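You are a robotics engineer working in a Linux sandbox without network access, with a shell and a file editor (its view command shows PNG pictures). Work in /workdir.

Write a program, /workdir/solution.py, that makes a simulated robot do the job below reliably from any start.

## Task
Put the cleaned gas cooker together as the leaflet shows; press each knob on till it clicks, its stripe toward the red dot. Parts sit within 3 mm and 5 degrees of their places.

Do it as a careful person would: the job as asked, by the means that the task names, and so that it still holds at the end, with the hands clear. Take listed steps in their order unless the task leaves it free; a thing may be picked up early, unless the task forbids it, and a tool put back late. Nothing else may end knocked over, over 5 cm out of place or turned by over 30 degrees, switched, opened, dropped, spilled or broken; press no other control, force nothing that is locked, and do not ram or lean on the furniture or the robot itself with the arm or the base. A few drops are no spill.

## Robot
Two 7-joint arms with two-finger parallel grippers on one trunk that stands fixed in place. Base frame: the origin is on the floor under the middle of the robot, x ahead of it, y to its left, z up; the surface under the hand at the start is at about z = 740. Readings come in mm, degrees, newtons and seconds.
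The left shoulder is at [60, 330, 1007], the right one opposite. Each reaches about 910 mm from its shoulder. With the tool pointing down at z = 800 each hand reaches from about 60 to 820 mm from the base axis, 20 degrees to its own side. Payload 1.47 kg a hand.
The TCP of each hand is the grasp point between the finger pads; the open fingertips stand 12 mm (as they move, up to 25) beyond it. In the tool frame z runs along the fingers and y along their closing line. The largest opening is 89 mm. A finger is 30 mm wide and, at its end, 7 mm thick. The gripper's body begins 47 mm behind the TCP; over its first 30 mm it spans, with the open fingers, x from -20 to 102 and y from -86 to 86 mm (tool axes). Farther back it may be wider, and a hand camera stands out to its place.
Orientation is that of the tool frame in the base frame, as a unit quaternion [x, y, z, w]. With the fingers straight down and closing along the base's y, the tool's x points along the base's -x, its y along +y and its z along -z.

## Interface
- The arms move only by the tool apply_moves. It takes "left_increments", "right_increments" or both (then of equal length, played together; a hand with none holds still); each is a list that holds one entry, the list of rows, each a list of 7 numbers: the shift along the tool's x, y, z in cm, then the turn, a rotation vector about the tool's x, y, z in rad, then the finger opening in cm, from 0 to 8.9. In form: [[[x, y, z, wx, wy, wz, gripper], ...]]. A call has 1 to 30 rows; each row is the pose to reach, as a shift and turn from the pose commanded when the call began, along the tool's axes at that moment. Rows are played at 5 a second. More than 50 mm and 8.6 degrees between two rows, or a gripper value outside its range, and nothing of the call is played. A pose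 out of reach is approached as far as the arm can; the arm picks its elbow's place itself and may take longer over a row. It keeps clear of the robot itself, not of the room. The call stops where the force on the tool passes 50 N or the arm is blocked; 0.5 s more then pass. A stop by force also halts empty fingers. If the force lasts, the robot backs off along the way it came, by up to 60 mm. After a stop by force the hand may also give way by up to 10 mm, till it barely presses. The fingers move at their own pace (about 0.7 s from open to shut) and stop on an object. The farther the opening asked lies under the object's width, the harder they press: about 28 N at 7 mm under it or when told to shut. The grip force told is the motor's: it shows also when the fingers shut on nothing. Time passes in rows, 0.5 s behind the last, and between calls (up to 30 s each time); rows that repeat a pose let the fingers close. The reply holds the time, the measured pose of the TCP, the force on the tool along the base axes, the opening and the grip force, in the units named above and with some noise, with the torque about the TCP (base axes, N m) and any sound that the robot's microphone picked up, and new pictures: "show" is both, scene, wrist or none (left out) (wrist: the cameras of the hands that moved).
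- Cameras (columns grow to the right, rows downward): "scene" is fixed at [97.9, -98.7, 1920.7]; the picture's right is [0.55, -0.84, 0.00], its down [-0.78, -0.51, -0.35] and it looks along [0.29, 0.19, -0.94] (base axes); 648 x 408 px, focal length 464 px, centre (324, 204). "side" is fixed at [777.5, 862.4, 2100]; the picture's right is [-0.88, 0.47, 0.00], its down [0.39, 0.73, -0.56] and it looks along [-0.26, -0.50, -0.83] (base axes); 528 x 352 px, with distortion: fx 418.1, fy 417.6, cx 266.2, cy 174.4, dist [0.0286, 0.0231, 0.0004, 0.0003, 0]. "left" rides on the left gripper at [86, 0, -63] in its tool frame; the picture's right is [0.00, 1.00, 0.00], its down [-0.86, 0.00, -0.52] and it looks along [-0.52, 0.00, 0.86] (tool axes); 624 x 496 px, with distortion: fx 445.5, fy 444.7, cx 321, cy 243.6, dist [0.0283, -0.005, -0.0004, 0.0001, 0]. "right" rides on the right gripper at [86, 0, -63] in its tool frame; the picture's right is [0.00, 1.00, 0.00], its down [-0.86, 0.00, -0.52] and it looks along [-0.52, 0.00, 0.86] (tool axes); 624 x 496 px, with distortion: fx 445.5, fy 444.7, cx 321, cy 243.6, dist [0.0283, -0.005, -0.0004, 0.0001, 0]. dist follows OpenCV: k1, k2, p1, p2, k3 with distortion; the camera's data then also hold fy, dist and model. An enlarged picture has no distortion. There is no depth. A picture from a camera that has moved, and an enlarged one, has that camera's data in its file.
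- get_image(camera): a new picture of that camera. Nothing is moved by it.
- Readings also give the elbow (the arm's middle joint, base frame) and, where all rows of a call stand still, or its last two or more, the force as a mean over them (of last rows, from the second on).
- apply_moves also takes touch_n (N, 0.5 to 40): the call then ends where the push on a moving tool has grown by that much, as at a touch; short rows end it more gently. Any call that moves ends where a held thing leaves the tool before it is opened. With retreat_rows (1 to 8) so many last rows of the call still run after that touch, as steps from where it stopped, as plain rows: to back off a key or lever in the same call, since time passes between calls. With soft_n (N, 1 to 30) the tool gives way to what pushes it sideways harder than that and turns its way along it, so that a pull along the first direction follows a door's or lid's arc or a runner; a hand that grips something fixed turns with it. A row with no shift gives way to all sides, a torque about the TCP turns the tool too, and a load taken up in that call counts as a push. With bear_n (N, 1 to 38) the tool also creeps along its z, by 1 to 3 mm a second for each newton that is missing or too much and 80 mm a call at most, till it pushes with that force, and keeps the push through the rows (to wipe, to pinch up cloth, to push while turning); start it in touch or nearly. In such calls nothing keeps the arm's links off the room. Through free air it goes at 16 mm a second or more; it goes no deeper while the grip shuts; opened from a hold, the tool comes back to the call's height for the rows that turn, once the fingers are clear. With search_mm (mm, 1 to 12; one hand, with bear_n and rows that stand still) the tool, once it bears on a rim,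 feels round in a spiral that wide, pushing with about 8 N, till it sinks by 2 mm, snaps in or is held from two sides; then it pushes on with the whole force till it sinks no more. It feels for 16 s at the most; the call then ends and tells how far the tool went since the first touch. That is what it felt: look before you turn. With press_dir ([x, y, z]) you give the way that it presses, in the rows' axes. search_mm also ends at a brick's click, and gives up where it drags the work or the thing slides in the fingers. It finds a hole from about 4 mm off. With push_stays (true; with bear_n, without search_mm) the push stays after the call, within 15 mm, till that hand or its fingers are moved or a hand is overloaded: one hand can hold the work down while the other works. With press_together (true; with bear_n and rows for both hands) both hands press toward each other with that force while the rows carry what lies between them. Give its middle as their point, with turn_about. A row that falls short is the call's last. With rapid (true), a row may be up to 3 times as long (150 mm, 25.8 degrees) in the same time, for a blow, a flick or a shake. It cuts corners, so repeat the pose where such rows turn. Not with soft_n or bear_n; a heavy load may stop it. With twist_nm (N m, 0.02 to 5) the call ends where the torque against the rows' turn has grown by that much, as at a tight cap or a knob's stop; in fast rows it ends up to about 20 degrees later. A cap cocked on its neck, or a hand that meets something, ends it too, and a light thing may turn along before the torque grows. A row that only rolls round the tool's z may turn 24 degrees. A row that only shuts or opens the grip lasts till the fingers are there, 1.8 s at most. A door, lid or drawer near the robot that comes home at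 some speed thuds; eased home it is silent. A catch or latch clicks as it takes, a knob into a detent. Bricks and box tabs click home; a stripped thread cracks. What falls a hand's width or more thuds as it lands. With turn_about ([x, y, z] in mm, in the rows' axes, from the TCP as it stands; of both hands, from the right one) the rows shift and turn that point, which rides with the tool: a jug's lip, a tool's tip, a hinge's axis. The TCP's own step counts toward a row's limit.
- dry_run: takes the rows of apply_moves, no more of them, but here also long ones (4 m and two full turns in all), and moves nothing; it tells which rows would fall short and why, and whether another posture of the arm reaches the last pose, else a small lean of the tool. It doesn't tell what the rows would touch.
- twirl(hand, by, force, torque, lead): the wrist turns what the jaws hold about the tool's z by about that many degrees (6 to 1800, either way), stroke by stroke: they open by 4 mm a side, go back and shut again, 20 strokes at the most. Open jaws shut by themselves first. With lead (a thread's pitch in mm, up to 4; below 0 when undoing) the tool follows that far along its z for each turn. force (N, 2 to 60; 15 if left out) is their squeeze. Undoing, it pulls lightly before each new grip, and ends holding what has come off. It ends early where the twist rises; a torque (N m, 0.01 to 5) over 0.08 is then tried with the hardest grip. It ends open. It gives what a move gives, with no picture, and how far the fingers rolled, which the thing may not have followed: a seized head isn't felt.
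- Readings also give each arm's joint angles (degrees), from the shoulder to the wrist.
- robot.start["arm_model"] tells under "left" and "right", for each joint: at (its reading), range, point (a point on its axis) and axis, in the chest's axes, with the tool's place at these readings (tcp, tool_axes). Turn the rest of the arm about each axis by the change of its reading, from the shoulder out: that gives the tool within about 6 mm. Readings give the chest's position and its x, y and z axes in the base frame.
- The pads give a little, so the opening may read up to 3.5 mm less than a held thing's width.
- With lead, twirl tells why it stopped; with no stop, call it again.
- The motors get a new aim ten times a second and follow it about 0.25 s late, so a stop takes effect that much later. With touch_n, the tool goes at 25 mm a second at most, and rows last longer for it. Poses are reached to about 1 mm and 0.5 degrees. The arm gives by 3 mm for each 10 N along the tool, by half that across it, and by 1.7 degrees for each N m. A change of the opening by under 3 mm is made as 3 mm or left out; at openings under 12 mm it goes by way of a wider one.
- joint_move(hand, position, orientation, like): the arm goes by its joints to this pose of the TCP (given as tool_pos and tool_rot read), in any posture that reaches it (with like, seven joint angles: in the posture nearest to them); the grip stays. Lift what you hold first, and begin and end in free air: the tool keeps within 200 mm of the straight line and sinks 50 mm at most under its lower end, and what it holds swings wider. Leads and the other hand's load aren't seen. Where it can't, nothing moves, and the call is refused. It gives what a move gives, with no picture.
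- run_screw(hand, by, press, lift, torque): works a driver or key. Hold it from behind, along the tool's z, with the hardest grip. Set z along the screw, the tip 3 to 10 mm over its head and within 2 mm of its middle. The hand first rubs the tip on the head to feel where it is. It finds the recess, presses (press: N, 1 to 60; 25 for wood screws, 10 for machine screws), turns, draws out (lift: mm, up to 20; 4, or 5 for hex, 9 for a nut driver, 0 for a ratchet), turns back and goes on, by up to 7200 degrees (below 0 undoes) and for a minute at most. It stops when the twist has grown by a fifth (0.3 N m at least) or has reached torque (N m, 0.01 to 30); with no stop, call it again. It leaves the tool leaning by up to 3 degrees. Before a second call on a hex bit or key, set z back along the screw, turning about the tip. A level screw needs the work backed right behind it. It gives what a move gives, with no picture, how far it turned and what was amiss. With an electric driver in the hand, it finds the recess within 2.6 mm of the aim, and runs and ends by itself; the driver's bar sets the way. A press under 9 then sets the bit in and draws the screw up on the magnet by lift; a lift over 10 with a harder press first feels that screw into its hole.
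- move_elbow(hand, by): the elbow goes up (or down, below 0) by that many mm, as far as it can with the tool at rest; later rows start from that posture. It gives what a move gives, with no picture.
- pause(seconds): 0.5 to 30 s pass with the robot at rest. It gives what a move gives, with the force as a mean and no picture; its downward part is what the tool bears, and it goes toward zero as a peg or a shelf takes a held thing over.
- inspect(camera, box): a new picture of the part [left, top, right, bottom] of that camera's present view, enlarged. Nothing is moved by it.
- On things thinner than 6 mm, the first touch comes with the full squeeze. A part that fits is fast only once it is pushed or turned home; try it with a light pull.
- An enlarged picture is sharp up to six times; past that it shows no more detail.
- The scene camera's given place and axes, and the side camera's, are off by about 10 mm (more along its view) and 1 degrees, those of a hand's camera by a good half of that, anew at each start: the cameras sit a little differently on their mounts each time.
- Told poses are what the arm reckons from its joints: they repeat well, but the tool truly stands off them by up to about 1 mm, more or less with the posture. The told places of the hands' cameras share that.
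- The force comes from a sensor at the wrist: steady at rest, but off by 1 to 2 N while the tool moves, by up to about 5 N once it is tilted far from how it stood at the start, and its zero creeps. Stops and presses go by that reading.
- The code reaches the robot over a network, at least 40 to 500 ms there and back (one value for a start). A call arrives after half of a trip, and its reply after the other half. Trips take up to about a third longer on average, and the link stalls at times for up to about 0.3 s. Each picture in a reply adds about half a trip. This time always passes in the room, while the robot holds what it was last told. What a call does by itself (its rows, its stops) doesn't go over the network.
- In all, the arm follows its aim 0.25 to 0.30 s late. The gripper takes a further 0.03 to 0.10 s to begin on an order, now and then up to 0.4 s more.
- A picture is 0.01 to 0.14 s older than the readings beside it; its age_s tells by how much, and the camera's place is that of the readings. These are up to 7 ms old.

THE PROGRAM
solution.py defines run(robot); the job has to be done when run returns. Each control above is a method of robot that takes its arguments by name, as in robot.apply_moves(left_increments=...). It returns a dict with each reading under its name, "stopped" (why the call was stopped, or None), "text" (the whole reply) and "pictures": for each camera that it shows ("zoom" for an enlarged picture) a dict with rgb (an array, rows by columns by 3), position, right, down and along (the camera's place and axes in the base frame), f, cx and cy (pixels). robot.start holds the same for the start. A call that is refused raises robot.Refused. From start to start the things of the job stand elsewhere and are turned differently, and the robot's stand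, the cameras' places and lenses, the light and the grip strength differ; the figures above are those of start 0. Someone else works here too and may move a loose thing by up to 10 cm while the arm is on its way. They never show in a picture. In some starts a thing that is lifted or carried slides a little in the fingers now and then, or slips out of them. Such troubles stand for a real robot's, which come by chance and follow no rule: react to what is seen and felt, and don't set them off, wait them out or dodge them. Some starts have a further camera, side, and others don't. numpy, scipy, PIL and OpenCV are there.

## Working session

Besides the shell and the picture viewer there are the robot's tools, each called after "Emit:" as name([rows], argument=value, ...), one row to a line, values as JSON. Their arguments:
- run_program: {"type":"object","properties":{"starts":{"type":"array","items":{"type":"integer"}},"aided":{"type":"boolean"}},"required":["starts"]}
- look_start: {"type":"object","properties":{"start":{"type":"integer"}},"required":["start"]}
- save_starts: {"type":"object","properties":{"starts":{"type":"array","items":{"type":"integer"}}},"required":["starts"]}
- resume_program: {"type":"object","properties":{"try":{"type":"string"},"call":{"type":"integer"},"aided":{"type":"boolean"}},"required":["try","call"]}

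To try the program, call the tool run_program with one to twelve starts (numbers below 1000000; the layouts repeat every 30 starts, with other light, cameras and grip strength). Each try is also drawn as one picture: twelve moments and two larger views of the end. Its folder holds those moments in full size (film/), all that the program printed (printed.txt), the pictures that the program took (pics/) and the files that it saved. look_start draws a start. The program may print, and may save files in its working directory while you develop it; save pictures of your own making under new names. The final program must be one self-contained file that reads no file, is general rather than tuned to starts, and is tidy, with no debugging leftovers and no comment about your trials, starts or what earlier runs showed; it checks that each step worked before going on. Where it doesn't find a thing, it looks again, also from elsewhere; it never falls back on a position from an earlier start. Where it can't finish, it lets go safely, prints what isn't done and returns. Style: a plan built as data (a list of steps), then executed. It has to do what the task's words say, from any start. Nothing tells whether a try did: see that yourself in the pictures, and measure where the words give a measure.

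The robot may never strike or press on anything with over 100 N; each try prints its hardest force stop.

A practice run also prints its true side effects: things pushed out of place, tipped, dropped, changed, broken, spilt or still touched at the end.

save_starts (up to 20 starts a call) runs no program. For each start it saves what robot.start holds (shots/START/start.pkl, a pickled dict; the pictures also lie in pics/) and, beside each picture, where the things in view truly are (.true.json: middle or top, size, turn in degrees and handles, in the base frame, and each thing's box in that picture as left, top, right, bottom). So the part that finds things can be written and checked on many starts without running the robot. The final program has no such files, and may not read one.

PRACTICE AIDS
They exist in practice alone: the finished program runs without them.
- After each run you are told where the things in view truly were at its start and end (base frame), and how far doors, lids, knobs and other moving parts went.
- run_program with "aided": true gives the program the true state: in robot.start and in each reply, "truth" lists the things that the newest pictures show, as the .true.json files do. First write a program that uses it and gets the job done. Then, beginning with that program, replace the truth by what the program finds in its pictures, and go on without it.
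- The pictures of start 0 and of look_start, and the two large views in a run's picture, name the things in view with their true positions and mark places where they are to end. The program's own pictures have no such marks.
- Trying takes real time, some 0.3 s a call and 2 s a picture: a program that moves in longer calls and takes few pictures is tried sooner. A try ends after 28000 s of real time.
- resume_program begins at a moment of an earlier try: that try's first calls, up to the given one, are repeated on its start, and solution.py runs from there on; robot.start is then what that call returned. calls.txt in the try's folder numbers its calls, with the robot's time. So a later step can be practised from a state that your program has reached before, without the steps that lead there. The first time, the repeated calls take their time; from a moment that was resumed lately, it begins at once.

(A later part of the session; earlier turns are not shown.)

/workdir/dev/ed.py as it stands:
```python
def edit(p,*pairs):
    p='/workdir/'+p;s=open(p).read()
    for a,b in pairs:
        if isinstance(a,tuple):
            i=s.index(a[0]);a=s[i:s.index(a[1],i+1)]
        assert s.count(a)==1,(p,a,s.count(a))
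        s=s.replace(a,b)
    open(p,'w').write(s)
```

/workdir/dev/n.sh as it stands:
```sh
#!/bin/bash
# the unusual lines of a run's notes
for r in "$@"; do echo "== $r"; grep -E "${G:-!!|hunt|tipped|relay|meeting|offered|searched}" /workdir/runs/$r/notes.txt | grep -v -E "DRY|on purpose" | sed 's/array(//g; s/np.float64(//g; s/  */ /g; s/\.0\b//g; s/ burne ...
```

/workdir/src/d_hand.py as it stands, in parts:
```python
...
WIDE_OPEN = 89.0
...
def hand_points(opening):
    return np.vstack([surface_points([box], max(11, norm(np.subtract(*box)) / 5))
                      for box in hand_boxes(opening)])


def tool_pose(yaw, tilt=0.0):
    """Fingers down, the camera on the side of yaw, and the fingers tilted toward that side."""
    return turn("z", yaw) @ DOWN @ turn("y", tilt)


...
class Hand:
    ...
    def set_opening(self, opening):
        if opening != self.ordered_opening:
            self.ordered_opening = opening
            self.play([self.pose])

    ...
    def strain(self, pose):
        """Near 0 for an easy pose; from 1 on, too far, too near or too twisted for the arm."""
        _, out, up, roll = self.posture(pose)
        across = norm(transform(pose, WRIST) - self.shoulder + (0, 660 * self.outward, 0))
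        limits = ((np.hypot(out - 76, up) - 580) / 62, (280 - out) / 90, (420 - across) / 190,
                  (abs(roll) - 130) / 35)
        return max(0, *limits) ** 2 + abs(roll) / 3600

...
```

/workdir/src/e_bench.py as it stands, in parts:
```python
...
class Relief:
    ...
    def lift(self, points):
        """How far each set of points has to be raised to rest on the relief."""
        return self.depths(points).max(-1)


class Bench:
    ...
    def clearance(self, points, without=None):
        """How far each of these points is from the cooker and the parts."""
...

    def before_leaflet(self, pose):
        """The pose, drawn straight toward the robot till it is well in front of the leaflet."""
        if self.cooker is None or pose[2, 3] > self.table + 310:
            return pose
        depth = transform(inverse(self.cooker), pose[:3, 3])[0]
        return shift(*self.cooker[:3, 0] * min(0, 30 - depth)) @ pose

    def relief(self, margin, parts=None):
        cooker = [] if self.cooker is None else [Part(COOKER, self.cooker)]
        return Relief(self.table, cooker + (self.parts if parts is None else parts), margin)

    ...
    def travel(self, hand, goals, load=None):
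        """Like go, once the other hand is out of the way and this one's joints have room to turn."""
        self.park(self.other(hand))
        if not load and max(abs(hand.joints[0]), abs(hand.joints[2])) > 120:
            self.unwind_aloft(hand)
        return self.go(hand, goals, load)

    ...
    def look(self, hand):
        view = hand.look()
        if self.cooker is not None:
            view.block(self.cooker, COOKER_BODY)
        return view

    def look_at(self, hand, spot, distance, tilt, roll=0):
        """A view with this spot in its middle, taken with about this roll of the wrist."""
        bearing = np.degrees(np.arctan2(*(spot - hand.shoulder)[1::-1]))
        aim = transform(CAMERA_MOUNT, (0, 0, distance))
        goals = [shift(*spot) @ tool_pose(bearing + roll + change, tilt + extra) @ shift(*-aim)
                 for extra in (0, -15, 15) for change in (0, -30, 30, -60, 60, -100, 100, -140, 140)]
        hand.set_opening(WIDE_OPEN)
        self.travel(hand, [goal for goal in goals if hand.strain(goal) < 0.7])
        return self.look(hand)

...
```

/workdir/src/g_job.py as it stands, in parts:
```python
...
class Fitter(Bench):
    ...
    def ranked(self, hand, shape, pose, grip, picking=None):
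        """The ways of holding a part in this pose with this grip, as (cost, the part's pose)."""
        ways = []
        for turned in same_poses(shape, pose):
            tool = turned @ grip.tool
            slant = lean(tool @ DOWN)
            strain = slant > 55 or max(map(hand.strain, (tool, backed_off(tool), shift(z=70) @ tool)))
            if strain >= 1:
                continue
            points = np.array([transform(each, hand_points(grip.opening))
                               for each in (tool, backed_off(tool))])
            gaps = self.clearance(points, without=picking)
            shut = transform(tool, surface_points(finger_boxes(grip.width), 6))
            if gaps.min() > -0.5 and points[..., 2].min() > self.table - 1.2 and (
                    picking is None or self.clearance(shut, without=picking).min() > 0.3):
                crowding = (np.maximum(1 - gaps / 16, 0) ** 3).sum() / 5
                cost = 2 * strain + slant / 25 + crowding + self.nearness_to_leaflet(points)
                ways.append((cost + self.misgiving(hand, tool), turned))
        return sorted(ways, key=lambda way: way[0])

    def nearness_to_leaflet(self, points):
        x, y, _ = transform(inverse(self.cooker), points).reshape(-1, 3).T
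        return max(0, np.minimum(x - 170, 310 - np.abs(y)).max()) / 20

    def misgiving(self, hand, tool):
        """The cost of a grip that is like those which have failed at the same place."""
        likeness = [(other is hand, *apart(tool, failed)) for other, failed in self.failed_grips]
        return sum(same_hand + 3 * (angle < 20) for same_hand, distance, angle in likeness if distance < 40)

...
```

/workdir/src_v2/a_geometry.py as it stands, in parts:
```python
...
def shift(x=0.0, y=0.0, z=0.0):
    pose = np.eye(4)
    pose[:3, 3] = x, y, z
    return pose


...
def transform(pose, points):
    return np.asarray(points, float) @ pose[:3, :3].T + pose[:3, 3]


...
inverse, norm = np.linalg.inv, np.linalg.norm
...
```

```bash
cd /workdir && G='!!|tipped|relay|meeting|offered|searched|examine' W=150 dev/n.sh 017_start12 017_start14 | sed 's/truth.*//' | grep -v -E 'examine \[\[[^]]*\] l[0-3] e0.[4-9]'; grep -A6 -E '^\[16[0-6]\] (hunt knob .* examine|tipped|gripped)' runs/017_start12/notes.txt | grep -v DRY | cut -c1-140 | head -14
```

```text
== 017_start12
[40] !! large bowl: it is not where it was seen
[63] hunt mixing tube [479.1 257.7 751.9] examine [[479. 258. 753.] l88 e0.46, [478. 257. 753.] l88 e0.24] 
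[63] tipped mixing tube left [491.5 268.1 752.5] 90.00000000000001
[66] meeting [[ -0.2 1. -0. 359.6]
[67] offered mixing tube share 0.71 seen 1.00 [-0.6 -0.2 -1.2 1.2 -1.1 0. ] [9.5, -2.8, 12, 143.5, 68.3, 56.1, -50.6]
[81] !! large crown: stopped in row 6 (left hand): the held thing left the tool; the commanded pose is now the measured one
[145] hunt knob [264.4 197.4 756.6] examine [[265. 197. 757.] l90 e0.54, [265. 199. 758.] l92 e0.19] 
[147] !! knob: stopped in row 7 (right hand): the held thing left the tool; the commanded pose is now the measured one
[156] tipped knob right [263.8 184. 756.8] 89.99999999999999
[158] !! knob: the hands have no way to meet
[163] hunt knob [256.9 236. 751.9] examine [[257. 236. 753.] l126 e0.64] 
[163] tipped knob right [252.5 226.5 760.8] 119.99999999999999
[166] meeting [[ 0.8 0.6 -0. 358.1]
[167] offered knob share 0.44 seen 1.00 [ 0.8 0.3 0.8 -0.8 -0.8 -0. ] [132.7, -57.5, -103.5, 113.7, 11.9, 71.8, -148.7]
[176] !! last checks [True, True, True, True]
[176] !! cpu 587 pictures 177
== 017_start14
[45] hunt mixing tube [413.2 6.7 753.2] examine [[411. 7. 753.] l105 e0.44, [412. 6. 753.] l81 e0.17] 
[49] tipped mixing tube right [395.8 5.8 756.6] 105.00000000000001
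[51] !! mixing tube: it is not where it was seen
[56] hunt mixing tube [411.3 6.3 752.2] examine [[411. 6. 753.] l105 e0.50, [412. 7. 754.] l82 e0.21] 
[56] tipped mixing tube left [395.7 5.1 756.9] 105.00000000000001
[63] hunt mixing tube [561.1 52.2 844.2] examine [[566. 46. 844.] l168 e0.15, [564. 54. 833.] l47 e-0.45] 
[70] hunt mixing tube [486.7 98.3 814.8] examine [[486. 98. 815.] l90 e0.40, [486. 99. 816.] l91 e0.16] 
[70] tipped mixing tube left [498.8 88.6 814.6] 75.00000000000003
[73] meeting [[ 0.2 1. -0. 464.7]
[74] offered mixing tube share 0.71 seen 1.00 [ 0.1 0.3 -0.4 0.4 0.3 -0. ] [-11, 28, 63.5, 127.2, 53.5, -0.3, -48.5]
[86] hunt large crown [574.8 141.5 819.4] examine [[574. 141. 820.] l3 e0.28] 
[89] hunt large crown [574.7 54.9 837.3] examine [[573. 50. 839.] l176 e0.20] 
[92] hunt large crown [574.2 240.3 834.2] examine [[566. 240. 836.] l147 e0.16] 
[101] searched [-0.7 -2.3 0.1 0.1 -0.7 -3.2] uch: [-2.6, -0.9, -1.4]
[110] hunt small crown [510.4 131. 816.4] examine [[511. 133. 817.] l5 e0.68] 
[114] relay small cap right [ 488.9 -379.3 739.7] 0
[132] hunt large cap [497.8 221.1 814. ] examine [[498. 221. 813.] l15 e0.63] 
[143] hunt pan support [574.3 272.5 844.4] examine [[575. 272. 841.] l7 e0.45] 
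[169] hunt knob ring [338.8 249.7 743.6] examine [[339. 250. 743.] l180 e0.68] 
[169] tipped knob ring right [338.9 250. 747.4] 180
[172] meeting [[ -0.8 0.6 -0. 460.7]
[173] offered knob ring share 0.59 seen 1.00 [ 1. -0.3 0.8 0.7 -0.3 -0. ] [100.8, -45, -114.1, 133.5, 50.8, 66.7, -129.8]
[185] hunt knob [444.8 214.9 818.3] examine [[445. 215. 819.] l15 e0.60] 
[200] searched [-1.4 -0.4 -0.3 0.3 0.2 -0.2] ]]
[206] !! last checks [True, True, True, True]
[206] !! cpu 911 pictures 207
[163] hunt knob [256.9 236.  751.9] examine ['[257. 236. 753.] l126 e0.64'] truth [[258.0, 237.0, 753.0], [361.0, 100.0, 824.0]]
[163] tipped knob right [252.5 226.5 760.8] 119.99999999999999
[164] see knob share 0.61 seen 1.00 [-0.8  0.3  0.4 -0.1  1.  -0.7]
[165] see knob share 0.59 seen 1.00 [ 0.4 -0.2 -0.3  0.  -0.6  0.4]
[165] gripped 35.7 [ 0.3 -0.2  0.4  0.1 -0.5  0.5]
[166] held knob share 0.78 seen 0.62 [-0.1 -1.2 -0.6  2.4 -0.3  0.1]
[166] meeting [[  0.8   0.6  -0.  358.1]
 [  0.2  -0.3   0.9 -21.1]
 [  0.6  -0.7  -0.3 925.4]
```

```bash
cd /workdir/dev && python3 - <<'EOF'
from ed import edit
edit('src/e_bench.py',
('''    def before_leaflet(self, pose):''','''    def into_leaflet(self, points):
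        """How far these points reach into the room that is left to the leaflet, behind the cooker."""
        if self.cooker is None:
            return 0
        x, y, z = transform(inverse(self.cooker), points).reshape(-1, 3).T
        return max(0, np.min([x - 170, 310 - np.abs(y), 255 - z], 0).max())

    def before_leaflet(self, pose):'''),
(("        goals = [shift(*spot) @ tool_pose(bearing","        return self.look(hand)"),
'''        goals, relief, body = [], self.relief(15), hand_points(WIDE_OPEN)
        for extra, change in itertools.product((0, -15, 15), (0, -30, 30, -60, 60, -100, 100, -140, 140)):
            goal = shift(*spot) @ tool_pose(bearing + roll + change, tilt + extra) @ shift(*-aim)
            goal[2, 3] += max(0, relief.lift(transform(goal, body)) + 10)
            if hand.strain(goal) < 0.7 and self.into_leaflet(transform(goal, body)) < 40:
                goals.append(goal)
        hand.set_opening(WIDE_OPEN)
        self.travel(hand, goals)
'''))
edit('src/g_job.py',
(("    def nearness_to_leaflet","    def misgiving"),""),
(("            if gaps.min() > -0.5 and points","                ways.append((cost + self.misgiving"),
'''            intrusion = self.into_leaflet(points)
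            if gaps.min() > -0.5 and points[..., 2].min() > self.table - 1.2 and intrusion < 80 and (
                    picking is None or self.clearance(shut, without=picking).min() > 0.3):
                crowding = (np.maximum(1 - gaps / 16, 0) ** 3).sum() / 5
                cost = 2 * strain + slant / 25 + crowding + intrusion / 20
'''))
EOF
export OMP_NUM_THREADS=1 OPENBLAS_NUM_THREADS=1; (python3 mock.py "range(10)" > /tmp/a.txt 2>&1 & python3 mock.py "range(10,20)" > /tmp/b.txt 2>&1; wait); cat /tmp/a.txt /tmp/b.txt | cut -c1-100 | paste - - - -; cd ..; ./build.sh dev/rec.py
```

```text
0 ok relays 0 failed routes 0 18	1 ok relays 1 failed routes 0 30	2 ok relays 0 failed routes 0 19	3 ok relays 1 failed routes 0 31
4 ok relays 1 failed routes 0 31	5 ok relays 0 failed routes 0 16	6 ok relays 0 failed routes 0 12	7 ok relays 0 failed routes 0 19
8 ok relays 0 failed routes 0 16	9 ok relays 0 failed routes 0 16	10 ok relays 0 failed routes 0 13	11 ok relays 0 failed routes 0 16
12 ok relays 0 failed routes 0 17	13 ok relays 0 failed routes 0 17	14 ok relays 1 failed routes 0 31	15 ok relays 0 failed routes 0 14
16 ok relays 1 failed routes 0 25	17 ok relays 0 failed routes 0 12	18 ok relays 0 failed routes 0 16	19 ok relays 0 failed routes 0 17
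```

Emit:
run_program(starts=[16,17,18,19,39,42,43,45], aided=true)

```text
start 16: the program ran to its end; ended at 1087 s after 526 calls; force stops 0; side effects: none; picture: runs/019_start16/film.png
truly, at the start (base frame, mm): small drip bowl middle [594.0, 337.0, 747.0], turned -165.0 degrees; brass mixing tube middle [459.0, 0.0, 756.0], turned 120.0 degrees; small burner crown middle [620.0, -394.0, 753.0], turned 105.0 degrees; small burner cap middle [467.0, -400.0, 748.0], turned -171.0 degrees; pan support middle [830.0, 394.0, 770.0], turned 178.0 degrees; chrome knob ring middle [539.0, 447.0, 744.0], turned -169.0 degrees; large drip bowl middle [503.0, -253.0, 747.0], turned -98.0 degrees; brass mixing tube middle [779.0, -183.0, 756.0], turned 129.0 degrees; large burner crown middle [535.0, 581.0, 753.0], turned 44.0 degrees; large burner cap middle [690.0, 490.0, 748.0], turned 172.0 degrees; pan support middle [819.0, -340.0, 770.0], turned -70.0 degrees; chrome knob ring middle [474.0, -116.0, 744.0], turned -157.0 degrees; gas knob middle [448.0, 181.0, 753.0], turned 46.0 degrees; gas knob middle [678.0, -202.0, 753.0], turned 8.0 degrees; two-ring gas cooker middle [655.0, 50.0, 782.0], turned -90.0 degrees
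truly, at the end (base frame, mm): small drip bowl middle [674.0, 150.0, 813.0], turned 171.0 degrees; brass mixing tube middle [673.0, -50.0, 824.0], turned 101.0 degrees; small burner crown middle [674.0, 150.0, 830.0], turned 157.0 degrees; small burner cap middle [673.0, 150.0, 844.0], turned -4.0 degrees; pan support middle [673.0, 150.0, 832.0], turned -180.0 degrees; chrome knob ring middle [561.0, 151.0, 806.0], turned 155.0 degrees; large drip bowl middle [673.0, -49.0, 813.0], turned -74.0 degrees; large burner crown middle [673.0, -50.0, 830.0], turned -23.0 degrees; large burner cap middle [673.0, -50.0, 844.0], turned 125.0 degrees; pan support middle [673.0, -50.0, 832.0], turned -90.0 degrees; chrome knob ring middle [561.0, -50.0, 806.0], turned 179.0 degrees; gas knob middle [561.0, 150.0, 824.0], turned -90.0 degrees; gas knob middle [561.0, -50.0, 824.0], turned -90.0 degrees
large burner cap: stopped in row 5 (left hand): the held thing left the tool; the commanded pose is now the measured one
large burner cap: stopped in row 5 (left hand): the held thing left the tool; the commanded pose is now the measured one
large burner cap: stopped in row 5 (left hand): the held thing left the tool; the commanded pose is now the measured one
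large burner cap: stopped in row 6 (left hand): the held thing left the tool; the commanded pose is now the measured one
cpu 110 pictures 113

start 17: the program ran to its end; ended at 968 s after 460 calls; force stops 0; side effects: none; picture: runs/019_start17/film.png
truly, at the start (base frame, mm): small drip bowl middle [524.0, 304.0, 747.0], turned -126.0 degrees; brass mixing tube middle [606.0, 509.0, 756.0], turned -50.0 degrees; small burner crown middle [610.0, -501.0, 753.0], turned 62.0 degrees; small burner cap middle [445.0, -477.0, 748.0], turned 55.0 degrees; pan support middle [709.0, 297.0, 770.0], turned 179.0 degrees; chrome knob ring middle [426.0, 104.0, 744.0], turned -159.0 degrees; large drip bowl middle [511.0, -323.0, 747.0], turned 171.0 degrees; brass mixing tube middle [400.0, -250.0, 756.0], turned 41.0 degrees; large burner crown middle [390.0, 310.0, 753.0], turned 67.0 degrees; large burner cap middle [437.0, 531.0, 748.0], turned 8.0 degrees; pan support middle [740.0, -341.0, 770.0], turned -107.0 degrees; chrome knob ring middle [424.0, -186.0, 744.0], turned 15.0 degrees; gas knob middle [412.0, 16.0, 753.0], turned -137.0 degrees; gas knob middle [427.0, -60.0, 753.0], turned -53.0 degrees; two-ring gas cooker middle [605.0, 0.0, 782.0], turned -90.0 degrees
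truly, at the end (base frame, mm): small drip bowl middle [623.0, 100.0, 813.0], turned -144.0 degrees; brass mixing tube middle [623.0, 100.0, 824.0], turned -98.0 degrees; small burner crown middle [623.0, 100.0, 830.0], turned 116.0 degrees; small burner cap middle [624.0, 100.0, 844.0], turned 115.0 degrees; pan support middle [623.0, 101.0, 832.0], turned -180.0 degrees; chrome knob ring middle [511.0, 101.0, 806.0], turned -148.0 degrees; large drip bowl middle [622.0, -100.0, 813.0], turned -164.0 degrees; brass mixing tube middle [623.0, -100.0, 824.0], turned 53.0 degrees; large burner crown middle [623.0, -101.0, 830.0], turned 33.0 degrees; large burner cap middle [623.0, -100.0, 844.0], turned -47.0 degrees; pan support middle [623.0, -100.0, 832.0], turned -90.0 degrees; chrome knob ring middle [512.0, -99.0, 806.0], turned 74.0 degrees; gas knob middle [511.0, 100.0, 824.0], turned -90.0 degrees; gas knob middle [511.0, -100.0, 824.0], turned -90.0 degrees
small drip bowl: it is not where it was seen
large burner crown: stopped in row 5 (left hand): the held thing left the tool; the commanded pose is now the measured one
cpu 128 pictures 95

start 18: the program ran to its end; ended at 48 s after 21 calls; force stops 0; side effects: none; picture: runs/019_start18/film.png
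truly, at the start (base frame, mm): small drip bowl middle [465.0, 399.0, 747.0], turned -16.0 degrees; brass mixing tube middle [315.0, 299.0, 756.0], turned -75.0 degrees; small burner crown middle [284.0, -427.0, 753.0], turned 101.0 degrees; small burner cap middle [456.0, -442.0, 748.0], turned 4.0 degrees; pan support middle [703.0, 412.0, 770.0], turned 131.0 degrees; chrome knob ring middle [279.0, 203.0, 744.0], turned -125.0 degrees; large drip bowl middle [452.0, -233.0, 747.0], turned -88.0 degrees; brass mixing tube middle [303.0, -178.0, 756.0], turned -72.0 degrees; large burner crown middle [548.0, 525.0, 753.0], turned -95.0 degrees; large burner cap middle [325.0, 481.0, 748.0], turned -134.0 degrees; pan support middle [632.0, -293.0, 770.0], turned -92.0 degrees; chrome knob ring middle [323.0, -73.0, 744.0], turned 150.0 degrees; gas knob middle [333.0, 61.0, 753.0], turned -114.0 degrees; gas knob middle [282.0, -1.0, 753.0], turned -19.0 degrees; two-ring gas cooker middle [505.0, 50.0, 782.0], turned -90.0 degrees; gas cooker leaflet middle [803.0, 37.0, 873.0], turned -88.0 degrees
truly, at the end (base frame, mm): small drip bowl middle [465.0, 399.0, 747.0], turned -16.0 degrees; brass mixing tube middle [315.0, 299.0, 756.0], turned -75.0 degrees; small burner crown middle [284.0, -427.0, 753.0], turned 101.0 degrees; small burner cap middle [456.0, -442.0, 748.0], turned 4.0 degrees; pan support middle [703.0, 412.0, 770.0], turned 131.0 degrees; chrome knob ring middle [279.0, 203.0, 744.0], turned -125.0 degrees; large drip bowl middle [452.0, -233.0, 747.0], turned -88.0 degrees; brass mixing tube middle [303.0, -178.0, 756.0], turned -72.0 degrees; large burner crown middle [548.0, 525.0, 753.0], turned -95.0 degrees; large burner cap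 middle [325.0, 481.0, 748.0], turned -134.0 degrees; pan support middle [632.0, -293.0, 770.0], turned -92.0 degrees; chrome knob ring middle [323.0, -73.0, 744.0], turned 150.0 degrees; gas knob middle [333.0, 61.0, 753.0], turned -114.0 degrees; gas knob middle [282.0, -1.0, 753.0], turned -19.0 degrees
Stopped: the cooker was not found
Not done: the small drip bowl of the small burner
Not done: the large drip bowl of the large burner
Not done: the mixing tube of the large burner
Not done: the mixing tube of the small burner
Not done: the large burner crown of the large burner
Not done: the small burner crown of the small burner
Not done: the small burner cap of the small burner
Not done: the large burner cap of the large burner
Not done: the pan support of the small burner
Not done: the pan support of the large burner
Not done: the knob ring of the large burner
Not done: the knob ring of the small burner
Not done: the knob of the small burner
Not done: the knob of the large burner
cpu 1 pictures 5

start 19: the program ran to its end; ended at 743 s after 381 calls; force stops 0; side effects: none; picture: runs/019_start19/film.png
truly, at the start (base frame, mm): small drip bowl middle [430.0, 402.0, 747.0], turned -86.0 degrees; brass mixing tube middle [320.0, 349.0, 756.0], turned 122.0 degrees; small burner crown middle [529.0, -359.0, 753.0], turned -83.0 degrees; small burner cap middle [435.0, -450.0, 748.0], turned 50.0 degrees; pan support middle [756.0, 506.0, 770.0], turned 5.0 degrees; chrome knob ring middle [365.0, 231.0, 744.0], turned -150.0 degrees; large drip bowl middle [461.0, -233.0, 747.0], turned -84.0 degrees; brass mixing tube middle [393.0, 85.0, 756.0], turned -162.0 degrees; large burner crown middle [470.0, 515.0, 753.0], turned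 -56.0 degrees; large burner cap middle [571.0, 662.0, 748.0], turned -115.0 degrees; pan support middle [694.0, -262.0, 770.0], turned -160.0 degrees; chrome knob ring middle [364.0, -38.0, 744.0], turned -35.0 degrees; gas knob middle [340.0, 145.0, 753.0], turned -161.0 degrees; gas knob middle [333.0, 36.0, 753.0], turned -98.0 degrees; two-ring gas cooker middle [555.0, 100.0, 782.0], turned -90.0 degrees
truly, at the end (base frame, mm): small drip bowl middle [572.0, 200.0, 813.0], turned -122.0 degrees; brass mixing tube middle [573.0, 200.0, 824.0], turned 110.0 degrees; small burner crown middle [573.0, 201.0, 830.0], turned -26.0 degrees; small burner cap middle [572.0, 201.0, 844.0], turned 110.0 degrees; pan support middle [574.0, 200.0, 832.0], turned 0.0 degrees; chrome knob ring middle [461.0, 200.0, 806.0], turned -30.0 degrees; large drip bowl middle [573.0, 1.0, 813.0], turned -60.0 degrees; brass mixing tube middle [573.0, 0.0, 824.0], turned 174.0 degrees; large burner crown middle [573.0, 0.0, 830.0], turned -113.0 degrees; large burner cap middle [573.0, 1.0, 844.0], turned 174.0 degrees; pan support middle [572.0, 0.0, 832.0], turned -180.0 degrees; chrome knob ring middle [461.0, 0.0, 806.0], turned -143.0 degrees; gas knob middle [461.0, 200.0, 824.0], turned -90.0 degrees; gas knob middle [461.0, 0.0, 824.0], turned -90.0 degrees
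cpu 83 pictures 82

start 39: the program ran to its end; ended at 943 s after 473 calls; force stops 0; side effects: none; picture: runs/019_start39/film.png
truly, at the start (base frame, mm): small drip bowl middle [341.0, 474.0, 747.0], turned -109.0 degrees; brass mixing tube middle [393.0, 612.0, 756.0], turned 128.0 degrees; small burner crown middle [382.0, -410.0, 753.0], turned -177.0 degrees; small burner cap middle [354.0, -258.0, 748.0], turned -165.0 degrees; pan support middle [606.0, 575.0, 770.0], turned -34.0 degrees; chrome knob ring middle [313.0, 195.0, 744.0], turned -6.0 degrees; large drip bowl middle [360.0, -150.0, 747.0], turned -90.0 degrees; brass mixing tube middle [276.0, -51.0, 756.0], turned -50.0 degrees; large burner crown middle [600.0, 401.0, 753.0], turned -99.0 degrees; large burner cap middle [306.0, 665.0, 748.0], turned -148.0 degrees; pan support middle [515.0, -244.0, 770.0], turned 90.0 degrees; chrome knob ring middle [326.0, 42.0, 744.0], turned -165.0 degrees; gas knob middle [338.0, -45.0, 753.0], turned 152.0 degrees; gas knob middle [299.0, 110.0, 753.0], turned -7.0 degrees; two-ring gas cooker middle [505.0, 150.0, 782.0], turned -90.0 degrees; gas cooker leaflet middle [815.0, 92.0, 873.0], turned -84.0 degrees
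truly, at the end (base frame, mm): small drip bowl middle [523.0, 249.0, 813.0], turned -145.0 degrees; brass mixing tube middle [524.0, 249.0, 824.0], turned 81.0 degrees; small burner crown middle [523.0, 249.0, 830.0], turned -167.0 degrees; small burner cap middle [523.0, 249.0, 844.0], turned -116.0 degrees; pan support middle [523.0, 249.0, 832.0], turned -90.0 degrees; chrome knob ring middle [412.0, 250.0, 806.0], turned 42.0 degrees; large drip bowl middle [523.0, 49.0, 813.0], turned -18.0 degrees; brass mixing tube middle [522.0, 50.0, 824.0], turned -63.0 degrees; large burner crown middle [523.0, 50.0, 830.0], turned 169.0 degrees; large burner cap middle [523.0, 49.0, 844.0], turned 128.0 degrees; pan support middle [523.0, 49.0, 832.0], turned 90.0 degrees; chrome knob ring middle [410.0, 50.0, 806.0], turned -154.0 degrees; gas knob middle [411.0, 50.0, 824.0], turned -90.0 degrees; gas knob middle [411.0, 250.0, 824.0], turned -90.0 degrees
large burner crown: it may not sit right
large burner crown: it may not sit right
cpu 100 pictures 103

start 42: the program ran to its end; ended at 934 s after 476 calls; force stops 0; side effects: none; picture: runs/019_start42/film.png
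truly, at the start (base frame, mm): small drip bowl middle [307.0, 292.0, 747.0], turned -154.0 degrees; brass mixing tube middle [516.0, 283.0, 756.0], turned -144.0 degrees; small burner crown middle [410.0, -441.0, 753.0], turned -71.0 degrees; small burner cap middle [299.0, -432.0, 748.0], turned 65.0 degrees; pan support middle [658.0, 374.0, 770.0], turned 91.0 degrees; chrome knob ring middle [426.0, 248.0, 744.0], turned 11.0 degrees; large drip bowl middle [373.0, -299.0, 747.0], turned -74.0 degrees; brass mixing tube middle [262.0, -203.0, 756.0], turned -125.0 degrees; large burner crown middle [409.0, 452.0, 753.0], turned 76.0 degrees; large burner cap middle [270.0, 420.0, 748.0], turned 96.0 degrees; pan support middle [570.0, -373.0, 770.0], turned 113.0 degrees; chrome knob ring middle [237.0, -130.0, 744.0], turned 64.0 degrees; gas knob middle [264.0, 61.0, 753.0], turned 166.0 degrees; gas knob middle [258.0, -53.0, 753.0], turned -35.0 degrees; two-ring gas cooker middle [455.0, 0.0, 782.0], turned -90.0 degrees; gas cooker leaflet middle [754.0, -29.0, 873.0], turned -94.0 degrees
truly, at the end (base frame, mm): small drip bowl middle [473.0, 101.0, 813.0], turned -175.0 degrees; brass mixing tube middle [473.0, 100.0, 824.0], turned -168.0 degrees; small burner crown middle [474.0, 101.0, 830.0], turned 0.0 degrees; small burner cap middle [474.0, 100.0, 844.0], turned 137.0 degrees; pan support middle [473.0, 100.0, 832.0], turned 90.0 degrees; chrome knob ring middle [362.0, 100.0, 806.0], turned 86.0 degrees; large drip bowl middle [473.0, -99.0, 813.0], turned -49.0 degrees; brass mixing tube middle [472.0, -100.0, 824.0], turned -139.0 degrees; large burner crown middle [473.0, -100.0, 830.0], turned 11.0 degrees; large burner cap middle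 [473.0, -100.0, 844.0], turned 24.0 degrees; pan support middle [473.0, -100.0, 832.0], turned 90.0 degrees; chrome knob ring middle [362.0, -100.0, 806.0], turned -176.0 degrees; gas knob middle [361.0, 100.0, 824.0], turned -90.0 degrees; gas knob middle [361.0, -100.0, 824.0], turned -90.0 degrees
small drip bowl: it is not where it was seen
knob ring: stopped in row 8 (left hand): the held thing left the tool; the commanded pose is now the measured one
cpu 115 pictures 100

start 43: the program ran to its end; ended at 736 s after 406 calls; force stops 0; side effects: none; picture: runs/019_start43/film.png
truly, at the start (base frame, mm): small drip bowl middle [518.0, 252.0, 747.0], turned -94.0 degrees; brass mixing tube middle [412.0, -104.0, 756.0], turned 171.0 degrees; small burner crown middle [480.0, -557.0, 753.0], turned -175.0 degrees; small burner cap middle [488.0, -474.0, 748.0], turned -104.0 degrees; pan support middle [684.0, 327.0, 770.0], turned 6.0 degrees; chrome knob ring middle [421.0, 73.0, 744.0], turned -87.0 degrees; large drip bowl middle [494.0, -360.0, 747.0], turned -92.0 degrees; brass mixing tube middle [440.0, -228.0, 756.0], turned -69.0 degrees; large burner crown middle [393.0, 223.0, 753.0], turned 29.0 degrees; large burner cap middle [471.0, 459.0, 748.0], turned 129.0 degrees; pan support middle [708.0, -369.0, 770.0], turned 97.0 degrees; chrome knob ring middle [415.0, -170.0, 744.0], turned 176.0 degrees; gas knob middle [420.0, -1.0, 753.0], turned -128.0 degrees; gas knob middle [405.0, 141.0, 753.0], turned -125.0 degrees; two-ring gas cooker middle [605.0, -50.0, 782.0], turned -90.0 degrees
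truly, at the end (base frame, mm): small drip bowl middle [623.0, 50.0, 813.0], turned -106.0 degrees; brass mixing tube middle [623.0, 51.0, 824.0], turned -165.0 degrees; small burner crown middle [624.0, 51.0, 830.0], turned -103.0 degrees; small burner cap middle [624.0, 50.0, 844.0], turned -44.0 degrees; pan support middle [622.0, 51.0, 832.0], turned 0.0 degrees; chrome knob ring middle [510.0, 50.0, 806.0], turned -75.0 degrees; large drip bowl middle [623.0, -149.0, 813.0], turned -56.0 degrees; brass mixing tube middle [624.0, -150.0, 824.0], turned -68.0 degrees; large burner crown middle [624.0, -149.0, 830.0], turned -11.0 degrees; large burner cap middle [624.0, -149.0, 844.0], turned 81.0 degrees; pan support middle [624.0, -150.0, 832.0], turned 90.0 degrees; chrome knob ring middle [512.0, -150.0, 806.0], turned 57.0 degrees; gas knob middle [511.0, 50.0, 824.0], turned -90.0 degrees; gas knob middle [511.0, -150.0, 824.0], turned -90.0 degrees
cpu 88 pictures 84

start 45: the program ran to its end; ended at 826 s after 405 calls; force stops 0; side effects: none; picture: runs/019_start45/film.png
truly, at the start (base frame, mm): small drip bowl middle [272.0, 449.0, 747.0], turned -94.0 degrees; brass mixing tube middle [550.0, 556.0, 756.0], turned 136.0 degrees; small burner crown middle [412.0, -379.0, 753.0], turned 98.0 degrees; small burner cap middle [297.0, -395.0, 748.0], turned -147.0 degrees; pan support middle [572.0, 426.0, 770.0], turned -6.0 degrees; chrome knob ring middle [270.0, 311.0, 744.0], turned 43.0 degrees; large drip bowl middle [388.0, -198.0, 747.0], turned -74.0 degrees; brass mixing tube middle [240.0, -101.0, 756.0], turned 4.0 degrees; large burner crown middle [294.0, 585.0, 753.0], turned 3.0 degrees; large burner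 cap middle [413.0, 434.0, 748.0], turned -178.0 degrees; pan support middle [692.0, -254.0, 770.0], turned -76.0 degrees; chrome knob ring middle [237.0, -24.0, 744.0], turned -5.0 degrees; gas knob middle [240.0, 161.0, 753.0], turned -89.0 degrees; gas knob middle [288.0, 42.0, 753.0], turned 29.0 degrees; two-ring gas cooker middle [455.0, 100.0, 782.0], turned -90.0 degrees; gas cooker leaflet middle [771.0, 71.0, 873.0], turned -89.0 degrees
truly, at the end (base frame, mm): small drip bowl middle [473.0, 199.0, 813.0], turned -117.0 degrees; small burner crown middle [474.0, 201.0, 830.0], turned 154.0 degrees; small burner cap middle [473.0, 200.0, 844.0], turned 152.0 degrees; pan support middle [472.0, 200.0, 832.0], turned 0.0 degrees; chrome knob ring middle [361.0, 199.0, 806.0], turned -6.0 degrees; large drip bowl middle [473.0, 1.0, 813.0], turned -62.0 degrees; brass mixing tube middle [473.0, 1.0, 824.0], turned -8.0 degrees; large burner crown middle [474.0, 1.0, 830.0], turned -79.0 degrees; large burner cap middle [474.0, 1.0, 844.0], turned 121.0 degrees; pan support middle [473.0, 1.0, 832.0], turned -90.0 degrees; chrome knob ring middle [361.0, 0.0, 806.0], turned 103.0 degrees; gas knob middle [361.0, 200.0, 824.0], turned -89.0 degrees; gas knob middle [361.0, 0.0, 824.0], turned -90.0 degrees
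cpu 96 pictures 84
```

```bash
cd /workdir && wc -l src/*.py solution.py && cat build.sh && ls dev runs | head -100
```

```text
    91 src/a_geometry.py
   205 src/b_shapes.py
   320 src/c_vision.py
   168 src/d_hand.py
   367 src/e_bench.py
    81 src/f_grips.py
   371 src/g_job.py
  1660 solution.py
  3263 total
#!/bin/bash
# build.sh [extra files]: concatenates the pieces
cd /workdir && cat src/*.py "$@" > solution.py && python3 -c "import solution"
dev:
cal.npy
cal0.py
cal1.py
common.py
e1.py
e2.py
e3.py
e4.py
e5.py
e6.py
e7.py
e8.py
ed.py
inject.py
lib0.py
look1.py
meas.py
mock.py
n.sh
q.py
rec.py
short.py
show.py
stat.py
t1.py
t10.py
t11.py
t2.py
t3.py
t4.py
t5.py
t6.py
t7.py
t8.py
t9.py
vis0.py

runs:
002_start0
003_start0
004_start0
005_start0
006_start0
007_start3
008_start1
009_start1
010_start1
011_start1
012_start2
012_start3
012_start4
012_start5
012_start6
012_start7
012_start8
012_start9
013_start0
014_start0
014_start1
014_start2
014_start3
015_start1
015_start2
016_start10
016_start11
016_start4
016_start5
016_start6
016_start7
016_start8
016_start9
017_start12
017_start13
017_start14
017_start15
018_start15
019_start16
019_start17
019_start18
019_start19
019_start39
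019_start42
019_start43
019_start45
```

```bash
cd /workdir && cat src/a_geometry.py src/b_shapes.py
```

```text
"""Puts the two-ring gas cooker together in the order that its leaflet shows.

Each hand calibrates its camera on the dots of the cooker. Parts are found by matching
models of their edges to the hand cameras' pictures, and PLAN, at the end of this file,
is then carried out step by step. Units are mm, degrees and newtons; a pose is a 4x4 matrix.
"""
import contextlib
import functools
import itertools
from collections import namedtuple
from dataclasses import dataclass

import cv2
import numpy as np
from scipy import ndimage, optimize
from scipy.spatial.transform import Rotation


# ---------------------------------------------------------------------------- poses

def shift(x=0.0, y=0.0, z=0.0):
    pose = np.eye(4)
    pose[:3, 3] = x, y, z
    return pose


def turn(axis, degrees):
    pose = np.eye(4)
    pose[:3, :3] = Rotation.from_euler(axis, degrees, degrees=True).as_matrix()
    return pose


def motion(vector):
    """The pose for a shift and a rotation vector (in degrees), given as six numbers."""
    pose = shift(*vector[:3])
    pose[:3, :3] = Rotation.from_rotvec(np.radians(vector[3:6])).as_matrix()
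    return pose


def between(start, end):
    """The six numbers of the motion from one pose to another, in the axes of the first."""
    step = inverse(start) @ end
    return np.r_[step[:3, 3], np.degrees(Rotation.from_matrix(step[:3, :3]).as_rotvec())]


def apart(first, second):
    """The distance and the angle between two poses."""
    step = between(first, second)
    return norm(step[:3]), norm(step[3:])


def transform(pose, points):
    return np.asarray(points, float) @ pose[:3, :3].T + pose[:3, 3]


def heading(pose):
    """How far a pose that stands about upright is turned round the vertical."""
    return np.degrees(np.arctan2(pose[1, 0] - pose[0, 1], pose[0, 0] + pose[1, 1]))


def wrap(degrees):
    return (degrees + 180) % 360 - 180


def grid(*axes):
    """All combinations of the values along each axis, one to a row."""
    return np.stack(np.meshgrid(*axes, indexing="ij"), -1).reshape(-1, len(axes)).astype(float)


def span(half, step):
    """Values from -half to half, with zero among them."""
    count = int(round(half / step))
    return np.arange(-count, count + 1) * step


def level_poses(spots, turns):
    """Upright poses at all these spots, each turned by each of these angles."""
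    poses = np.tile([turn("z", angle) for angle in turns], (len(spots), 1, 1, 1))
    poses[..., :3, 3] = np.asarray(spots)[:, None]
    return poses.reshape(-1, 4, 4)


def lean(pose):
    """How far a pose is from upright."""
    return np.degrees(np.arccos(np.clip(pose[2, 2], -1, 1)))


inverse, norm = np.linalg.inv, np.linalg.norm
DOWN = turn("x", 180)


# --------------------------------------------------------------------------- shapes

def circle(radius, z):
    """An edge as rows of a point and the piece of edge that this point stands for."""
    count = max(16, int(2 * radius))
    angles = np.arange(count) * 2 * np.pi / count
    x, y, flat = radius * np.cos(angles), radius * np.sin(angles), np.zeros(count)
    return np.c_[x, y, flat + z, np.c_[-y, x, flat] * 2 * np.pi / count]


def line(start, end, spacing=6.0):
    along = np.subtract(end, start)
    count = int(np.ceil(norm(along) / spacing))
    points = start + np.outer((np.arange(count) + 0.5) / count, along)
    return np.c_[points, np.tile(along / count, (count, 1))]


def length(edges):
    return norm(edges[:, 3:], axis=1).sum()


def rectangle(low, high, z, spacing):
    corners = [(*low, z), (high[0], low[1], z), (*high, z), (low[0], high[1], z)]
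    return np.vstack([line(corners[i - 1], corners[i], spacing) for i in range(4)])


def box_edges(low, high):
    corners = grid(*zip(low, high))
    return np.vstack([line(a, b) for a, b in itertools.combinations(corners, 2)
                      if np.count_nonzero(a - b) == 1 and norm(a - b) > 9])


def box_distance(low, high, points):
    beyond = np.maximum(np.subtract(low, points), np.subtract(points, high))
    return norm(np.maximum(beyond, 0), axis=-1) + np.minimum(beyond.max(-1), 0)


def surface_points(boxes, spacing):
    """Points on the faces of these boxes."""
    faces = [np.zeros((0, 3))]
    for low, high in boxes:
        points = grid(*(np.linspace(a, b, int((b - a) / spacing) + 2) for a, b in zip(low, high)))
        faces.append(points[box_distance(low, high, points) > -0.1])
    return np.vstack(faces)


def turned_points(profile):
    """Points on the surface that this profile sweeps round the z axis."""
    return [circle(*at)[:, :3] for start, end in zip(profile, [*profile[1:], *profile[:1]])
            for at in np.linspace(start, end, int(norm(np.subtract(end, start)) / 3) + 1, endpoint=False)]


class Shape:
    """A solid, made of a turned profile and of boxes, and the edges that it shows.

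    The origin is the middle of the underside. Creases show wherever they are in sight, contours
    only against the background, and cylinders (radius, low, high) show their two sides. Turned by
    its period, the shape is the same again; the period of a round shape is 0. Of its shades,
    the first points look darker than the second.
    """

    def __init__(self, name, profile=(), boxes=(), creases=(), contours=(), cylinders=(),
                 undersides=(), period=0, shades=()):
        self.name, self.boxes, self.cylinders, self.period = name, boxes, cylinders, period
        self.undersides = np.vstack([np.zeros((0, 6)), *undersides])
        self.shades = [points[::1 + len(points) // 20, :3] for points in shades]
        edges = np.vstack([*creases, *contours])
        shuffle = np.random.default_rng(0).permutation
        order = shuffle(len(edges))
        self.edges, self.is_contour = edges[order], order >= sum(map(len, creases))
        self.skin = shuffle(np.vstack([surface_points(boxes, 3), *turned_points(profile)]))
        self.radius, self.height = norm(self.skin[:, :2], axis=1).max(), self.skin[:, 2].max()
        self.section = None
        if profile:
            outline = np.float32([(r or -50, z) for r, z in profile])
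            self.section = np.array([[-cv2.pointPolygonTest(outline, (r / 2, z / 2 - 5), True)
                                      for z in range(100)] for r in range(140)])
        self.plan_edges = self.edges_seen_from(np.array([0, 0, 1000.0]))[:64]

    def distance(self, points):
        """How far these points are outside the solid; below zero inside it."""
        distances = [box_distance(low, high, points) for low, high in self.boxes]
        if self.section is not None:
            cell = np.stack([2 * norm(points[..., :2], axis=-1), 2 * points[..., 2] + 10], -1)
            inner = np.clip(cell, 0, np.subtract(self.section.shape, 1))
            near = ndimage.map_coordinates(self.section, np.moveaxis(inner, -1, 0), order=1)
            distances.append(near + norm(cell - inner, axis=-1) / 2)
        return np.min(distances, axis=0)

    def sides(self, eye):
        """The straight outlines of the cylinders, for an eye that isn't nearly over them."""
        out = norm(eye[:2])
        for (radius, low, high), side in itertools.product(self.cylinders, (1, -1)):
            if out > max(radius, 0.5 * abs(eye[2])):
                angle = np.arctan2(eye[1], eye[0]) + side * np.arccos(radius / out)
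                x, y = radius * np.cos(angle), radius * np.sin(angle)
                yield line((x, y, low), (x, y, high), 3)

    def edges_seen_from(self, eye, most=None):
        """The edges that show to an eye at this place in the shape's axes, or a sample of them."""
        edges, is_contour = self.edges[:most], self.is_contour[:most]
        edges = np.vstack([edges * np.repeat([1, len(self.edges) / len(edges)], 3), *self.sides(eye)])
        is_contour = np.r_[is_contour, np.ones(len(edges) - len(is_contour), bool)]
        rays = eye - edges[:, :3]
        rays /= norm(rays, axis=1, keepdims=True)
        steps = np.geomspace(1, 1.5 * max(self.height, self.radius) + 10, 18)
        samples = edges[:, None, :3] + rays[:, None] * np.r_[steps, -steps][:, None]
        before, behind = np.split(self.distance(samples) < -0.3, 2, axis=1)
        edges = edges[~(before.any(axis=1) | behind.any(axis=1) & is_contour)]
        return np.vstack([edges, self.undersides]) if eye[2] < -0.3 * norm(eye) else edges

    def attitudes(self, step):
        """The ways in which the shape may lie round its middle, about this far apart at its rim."""
        angle = np.degrees(step / np.hypot(self.radius, self.height / 2))
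        spins = np.arange(0, min(self.period, 180), angle) if self.period >= 90 else [0]
        steepest = 180 if self.radius < 40 else 54
        for tilt in np.linspace(0, steepest, round(steepest / angle) + 1):
            count = max(1, round(360 / angle * np.sin(np.radians(tilt))))
            for bearing, spin in itertools.product(np.arange(count) * 360 / count, spins):
                yield turn("zyz", (spin - bearing, tilt, bearing)) @ shift(z=-self.height / 2)


def bowl(name, rim, hole):
    creases = [(rim, 15), (rim - 4, 15), (rim - 14, 3), (hole, 3)]
    profile = [*creases, (hole, 0), (rim - 10, 0)]
    return Shape(name, profile, creases=[circle(*at) for at in creases])


def crown(name, radius, teeth):
    profile = [(radius, 26), (radius - 7, 26), (radius - 7, 10), (14.3, 10), (14.3, 7),
               (radius - 4.5, 7), (radius - 4.5, 0), (radius, 0)]
    tooth = rectangle((radius - 7, -1.8), (radius, 1.8), 26, spacing=3.6)
    turns = [turn("z", angle) for angle in np.arange(teeth) * 360 / teeth]
    tops = [transform(each, tooth.reshape(-1, 2, 3)).reshape(-1, 6) for each in turns]
    return Shape(name, profile, creases=[*tops, circle(14.3, 10)], contours=[circle(radius, 0)],
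                 cylinders=[(radius, 0, 26)], period=360 / teeth)


def cap(name, radius):
    profile = [(0, 15.5), (radius / 2, 14.6), (radius, 12), (radius, 7),
               (radius - 8, 7), (radius - 8, 0), (0, 0)]
    return Shape(name, profile, creases=[circle(radius, 12)],
                 contours=[circle(radius, 7)], undersides=[circle(radius, 7), circle(radius - 8, 0)],
                 shades=[circle(0.8 * radius, 13), circle(1.35 * radius, 6)])


def tube():
    profile = [(8, 32), (10, 32), (10, 19), (13.5, 19), (13.5, 16), (8.5, 16), (8.5, 0),
               (6.5, 0), (6.5, 19), (8, 19)]
    creases = [(8, 32), (10, 32), (13.5, 19), (13.5, 16), (8.5, 0.5), (6.5, 0)]
    return Shape("mixing tube", profile, creases=[circle(*at) for at in creases],
                 cylinders=[(10, 19, 32), (8.5, 0, 16)])


def ring():
    profile = [(24, 0), (24, 5.5), (21.5, 8), (6.3, 8), (6.3, 0)]
    return Shape("knob ring", profile, creases=[circle(*at) for at in profile])


def knob():
    """The stripe lies along x."""
    ridge = (-17, -5.4, 10), (17, 5.4, 26.5)
    black = np.vstack([circle(12, 11), line((-15, 0, 27), (0, 0, 27), 2)])
    light = np.vstack([circle(27, 6), line((4, 0, 27), (14.5, 0, 27), 0.2)])
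    return Shape("knob", [(0, 11), (17.8, 11), (17.8, 0), (5, 0), (5, 10), (0, 10)], [ridge],
                 creases=[rectangle((3, -1.7), (15.5, 1.7), 27, spacing=1.7)],
                 contours=[circle(17.8, 11), circle(17.8, 0), box_edges(*ridge)],
                 cylinders=[(17.8, 0, 11)], period=360, shades=[black, light])


def pan_support():
    side = [((69, -76, 0), (76, 76, 7)), ((68, -4, 7), (76, 4, 47)), ((34, -4, 47), (76, 4, 60))]
    boxes = [np.sort(transform(turn("z", angle), box).round(3), axis=0)
             for angle in range(0, 360, 90) for box in side]
    return Shape("pan support", boxes=boxes, contours=[box_edges(*box) for box in boxes], period=90)


def burner_boss(name, radius):
    creases = [(radius, 16.5), (radius - 1.5, 18), (10.7, 18), (9.2, 16.5)]
    return Shape(name, [*creases, (9.2, 0), (radius, 0)],
                 creases=[circle(*at) for at in creases], contours=[circle(radius, 0)])


SMALL_BOWL, LARGE_BOWL = bowl("small drip bowl", 52, 21.5), bowl("large drip bowl", 61, 25)
SMALL_CROWN = crown("small burner crown", 25.5, teeth=28)
LARGE_CROWN = crown("large burner crown", 29.5, teeth=32)
SMALL_CAP, LARGE_CAP = cap("small burner cap", 25.5), cap("large burner cap", 29.5)
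TUBE, RING, KNOB, PAN_SUPPORT = tube(), ring(), knob(), pan_support()
BOSSES = {"small": burner_boss("small boss", 20.5), "large": burner_boss("large boss", 24)}
KINDS = (PAN_SUPPORT, LARGE_BOWL, SMALL_BOWL, LARGE_CROWN, SMALL_CROWN, TUBE, RING, KNOB,
         LARGE_CAP, SMALL_CAP)

# The cooker's origin is the middle of its top; x points from the knobs to the burners.
COOKER_HEIGHT, BURNER_X, SPINDLE_X, BURNER_Y = 62, 18, -94, 100
PLATE_TOP = 4
FREE_SPOT = -92, 0
COOKER_BODY = (-125, -200, -COOKER_HEIGHT), (125, 200, 0)
COOKER = Shape("cooker", contours=[box_edges(*COOKER_BODY)], boxes=[COOKER_BODY] + [
    ((x - half, y - half, 0), (x + half, y + half, top)) for y in (BURNER_Y, -BURNER_Y)
    for x, half, top in ((BURNER_X, 68.5, PLATE_TOP), (SPINDLE_X, 4, 19))])
DOTS = np.array([(x, y + side, 0) for side in (BURNER_Y, -BURNER_Y)
                 for x, y in ((-64.5, 0), (-94, 31), (-113, 22.9))])
DOT_IS_RED = np.array([True, False, False] * 2)
```

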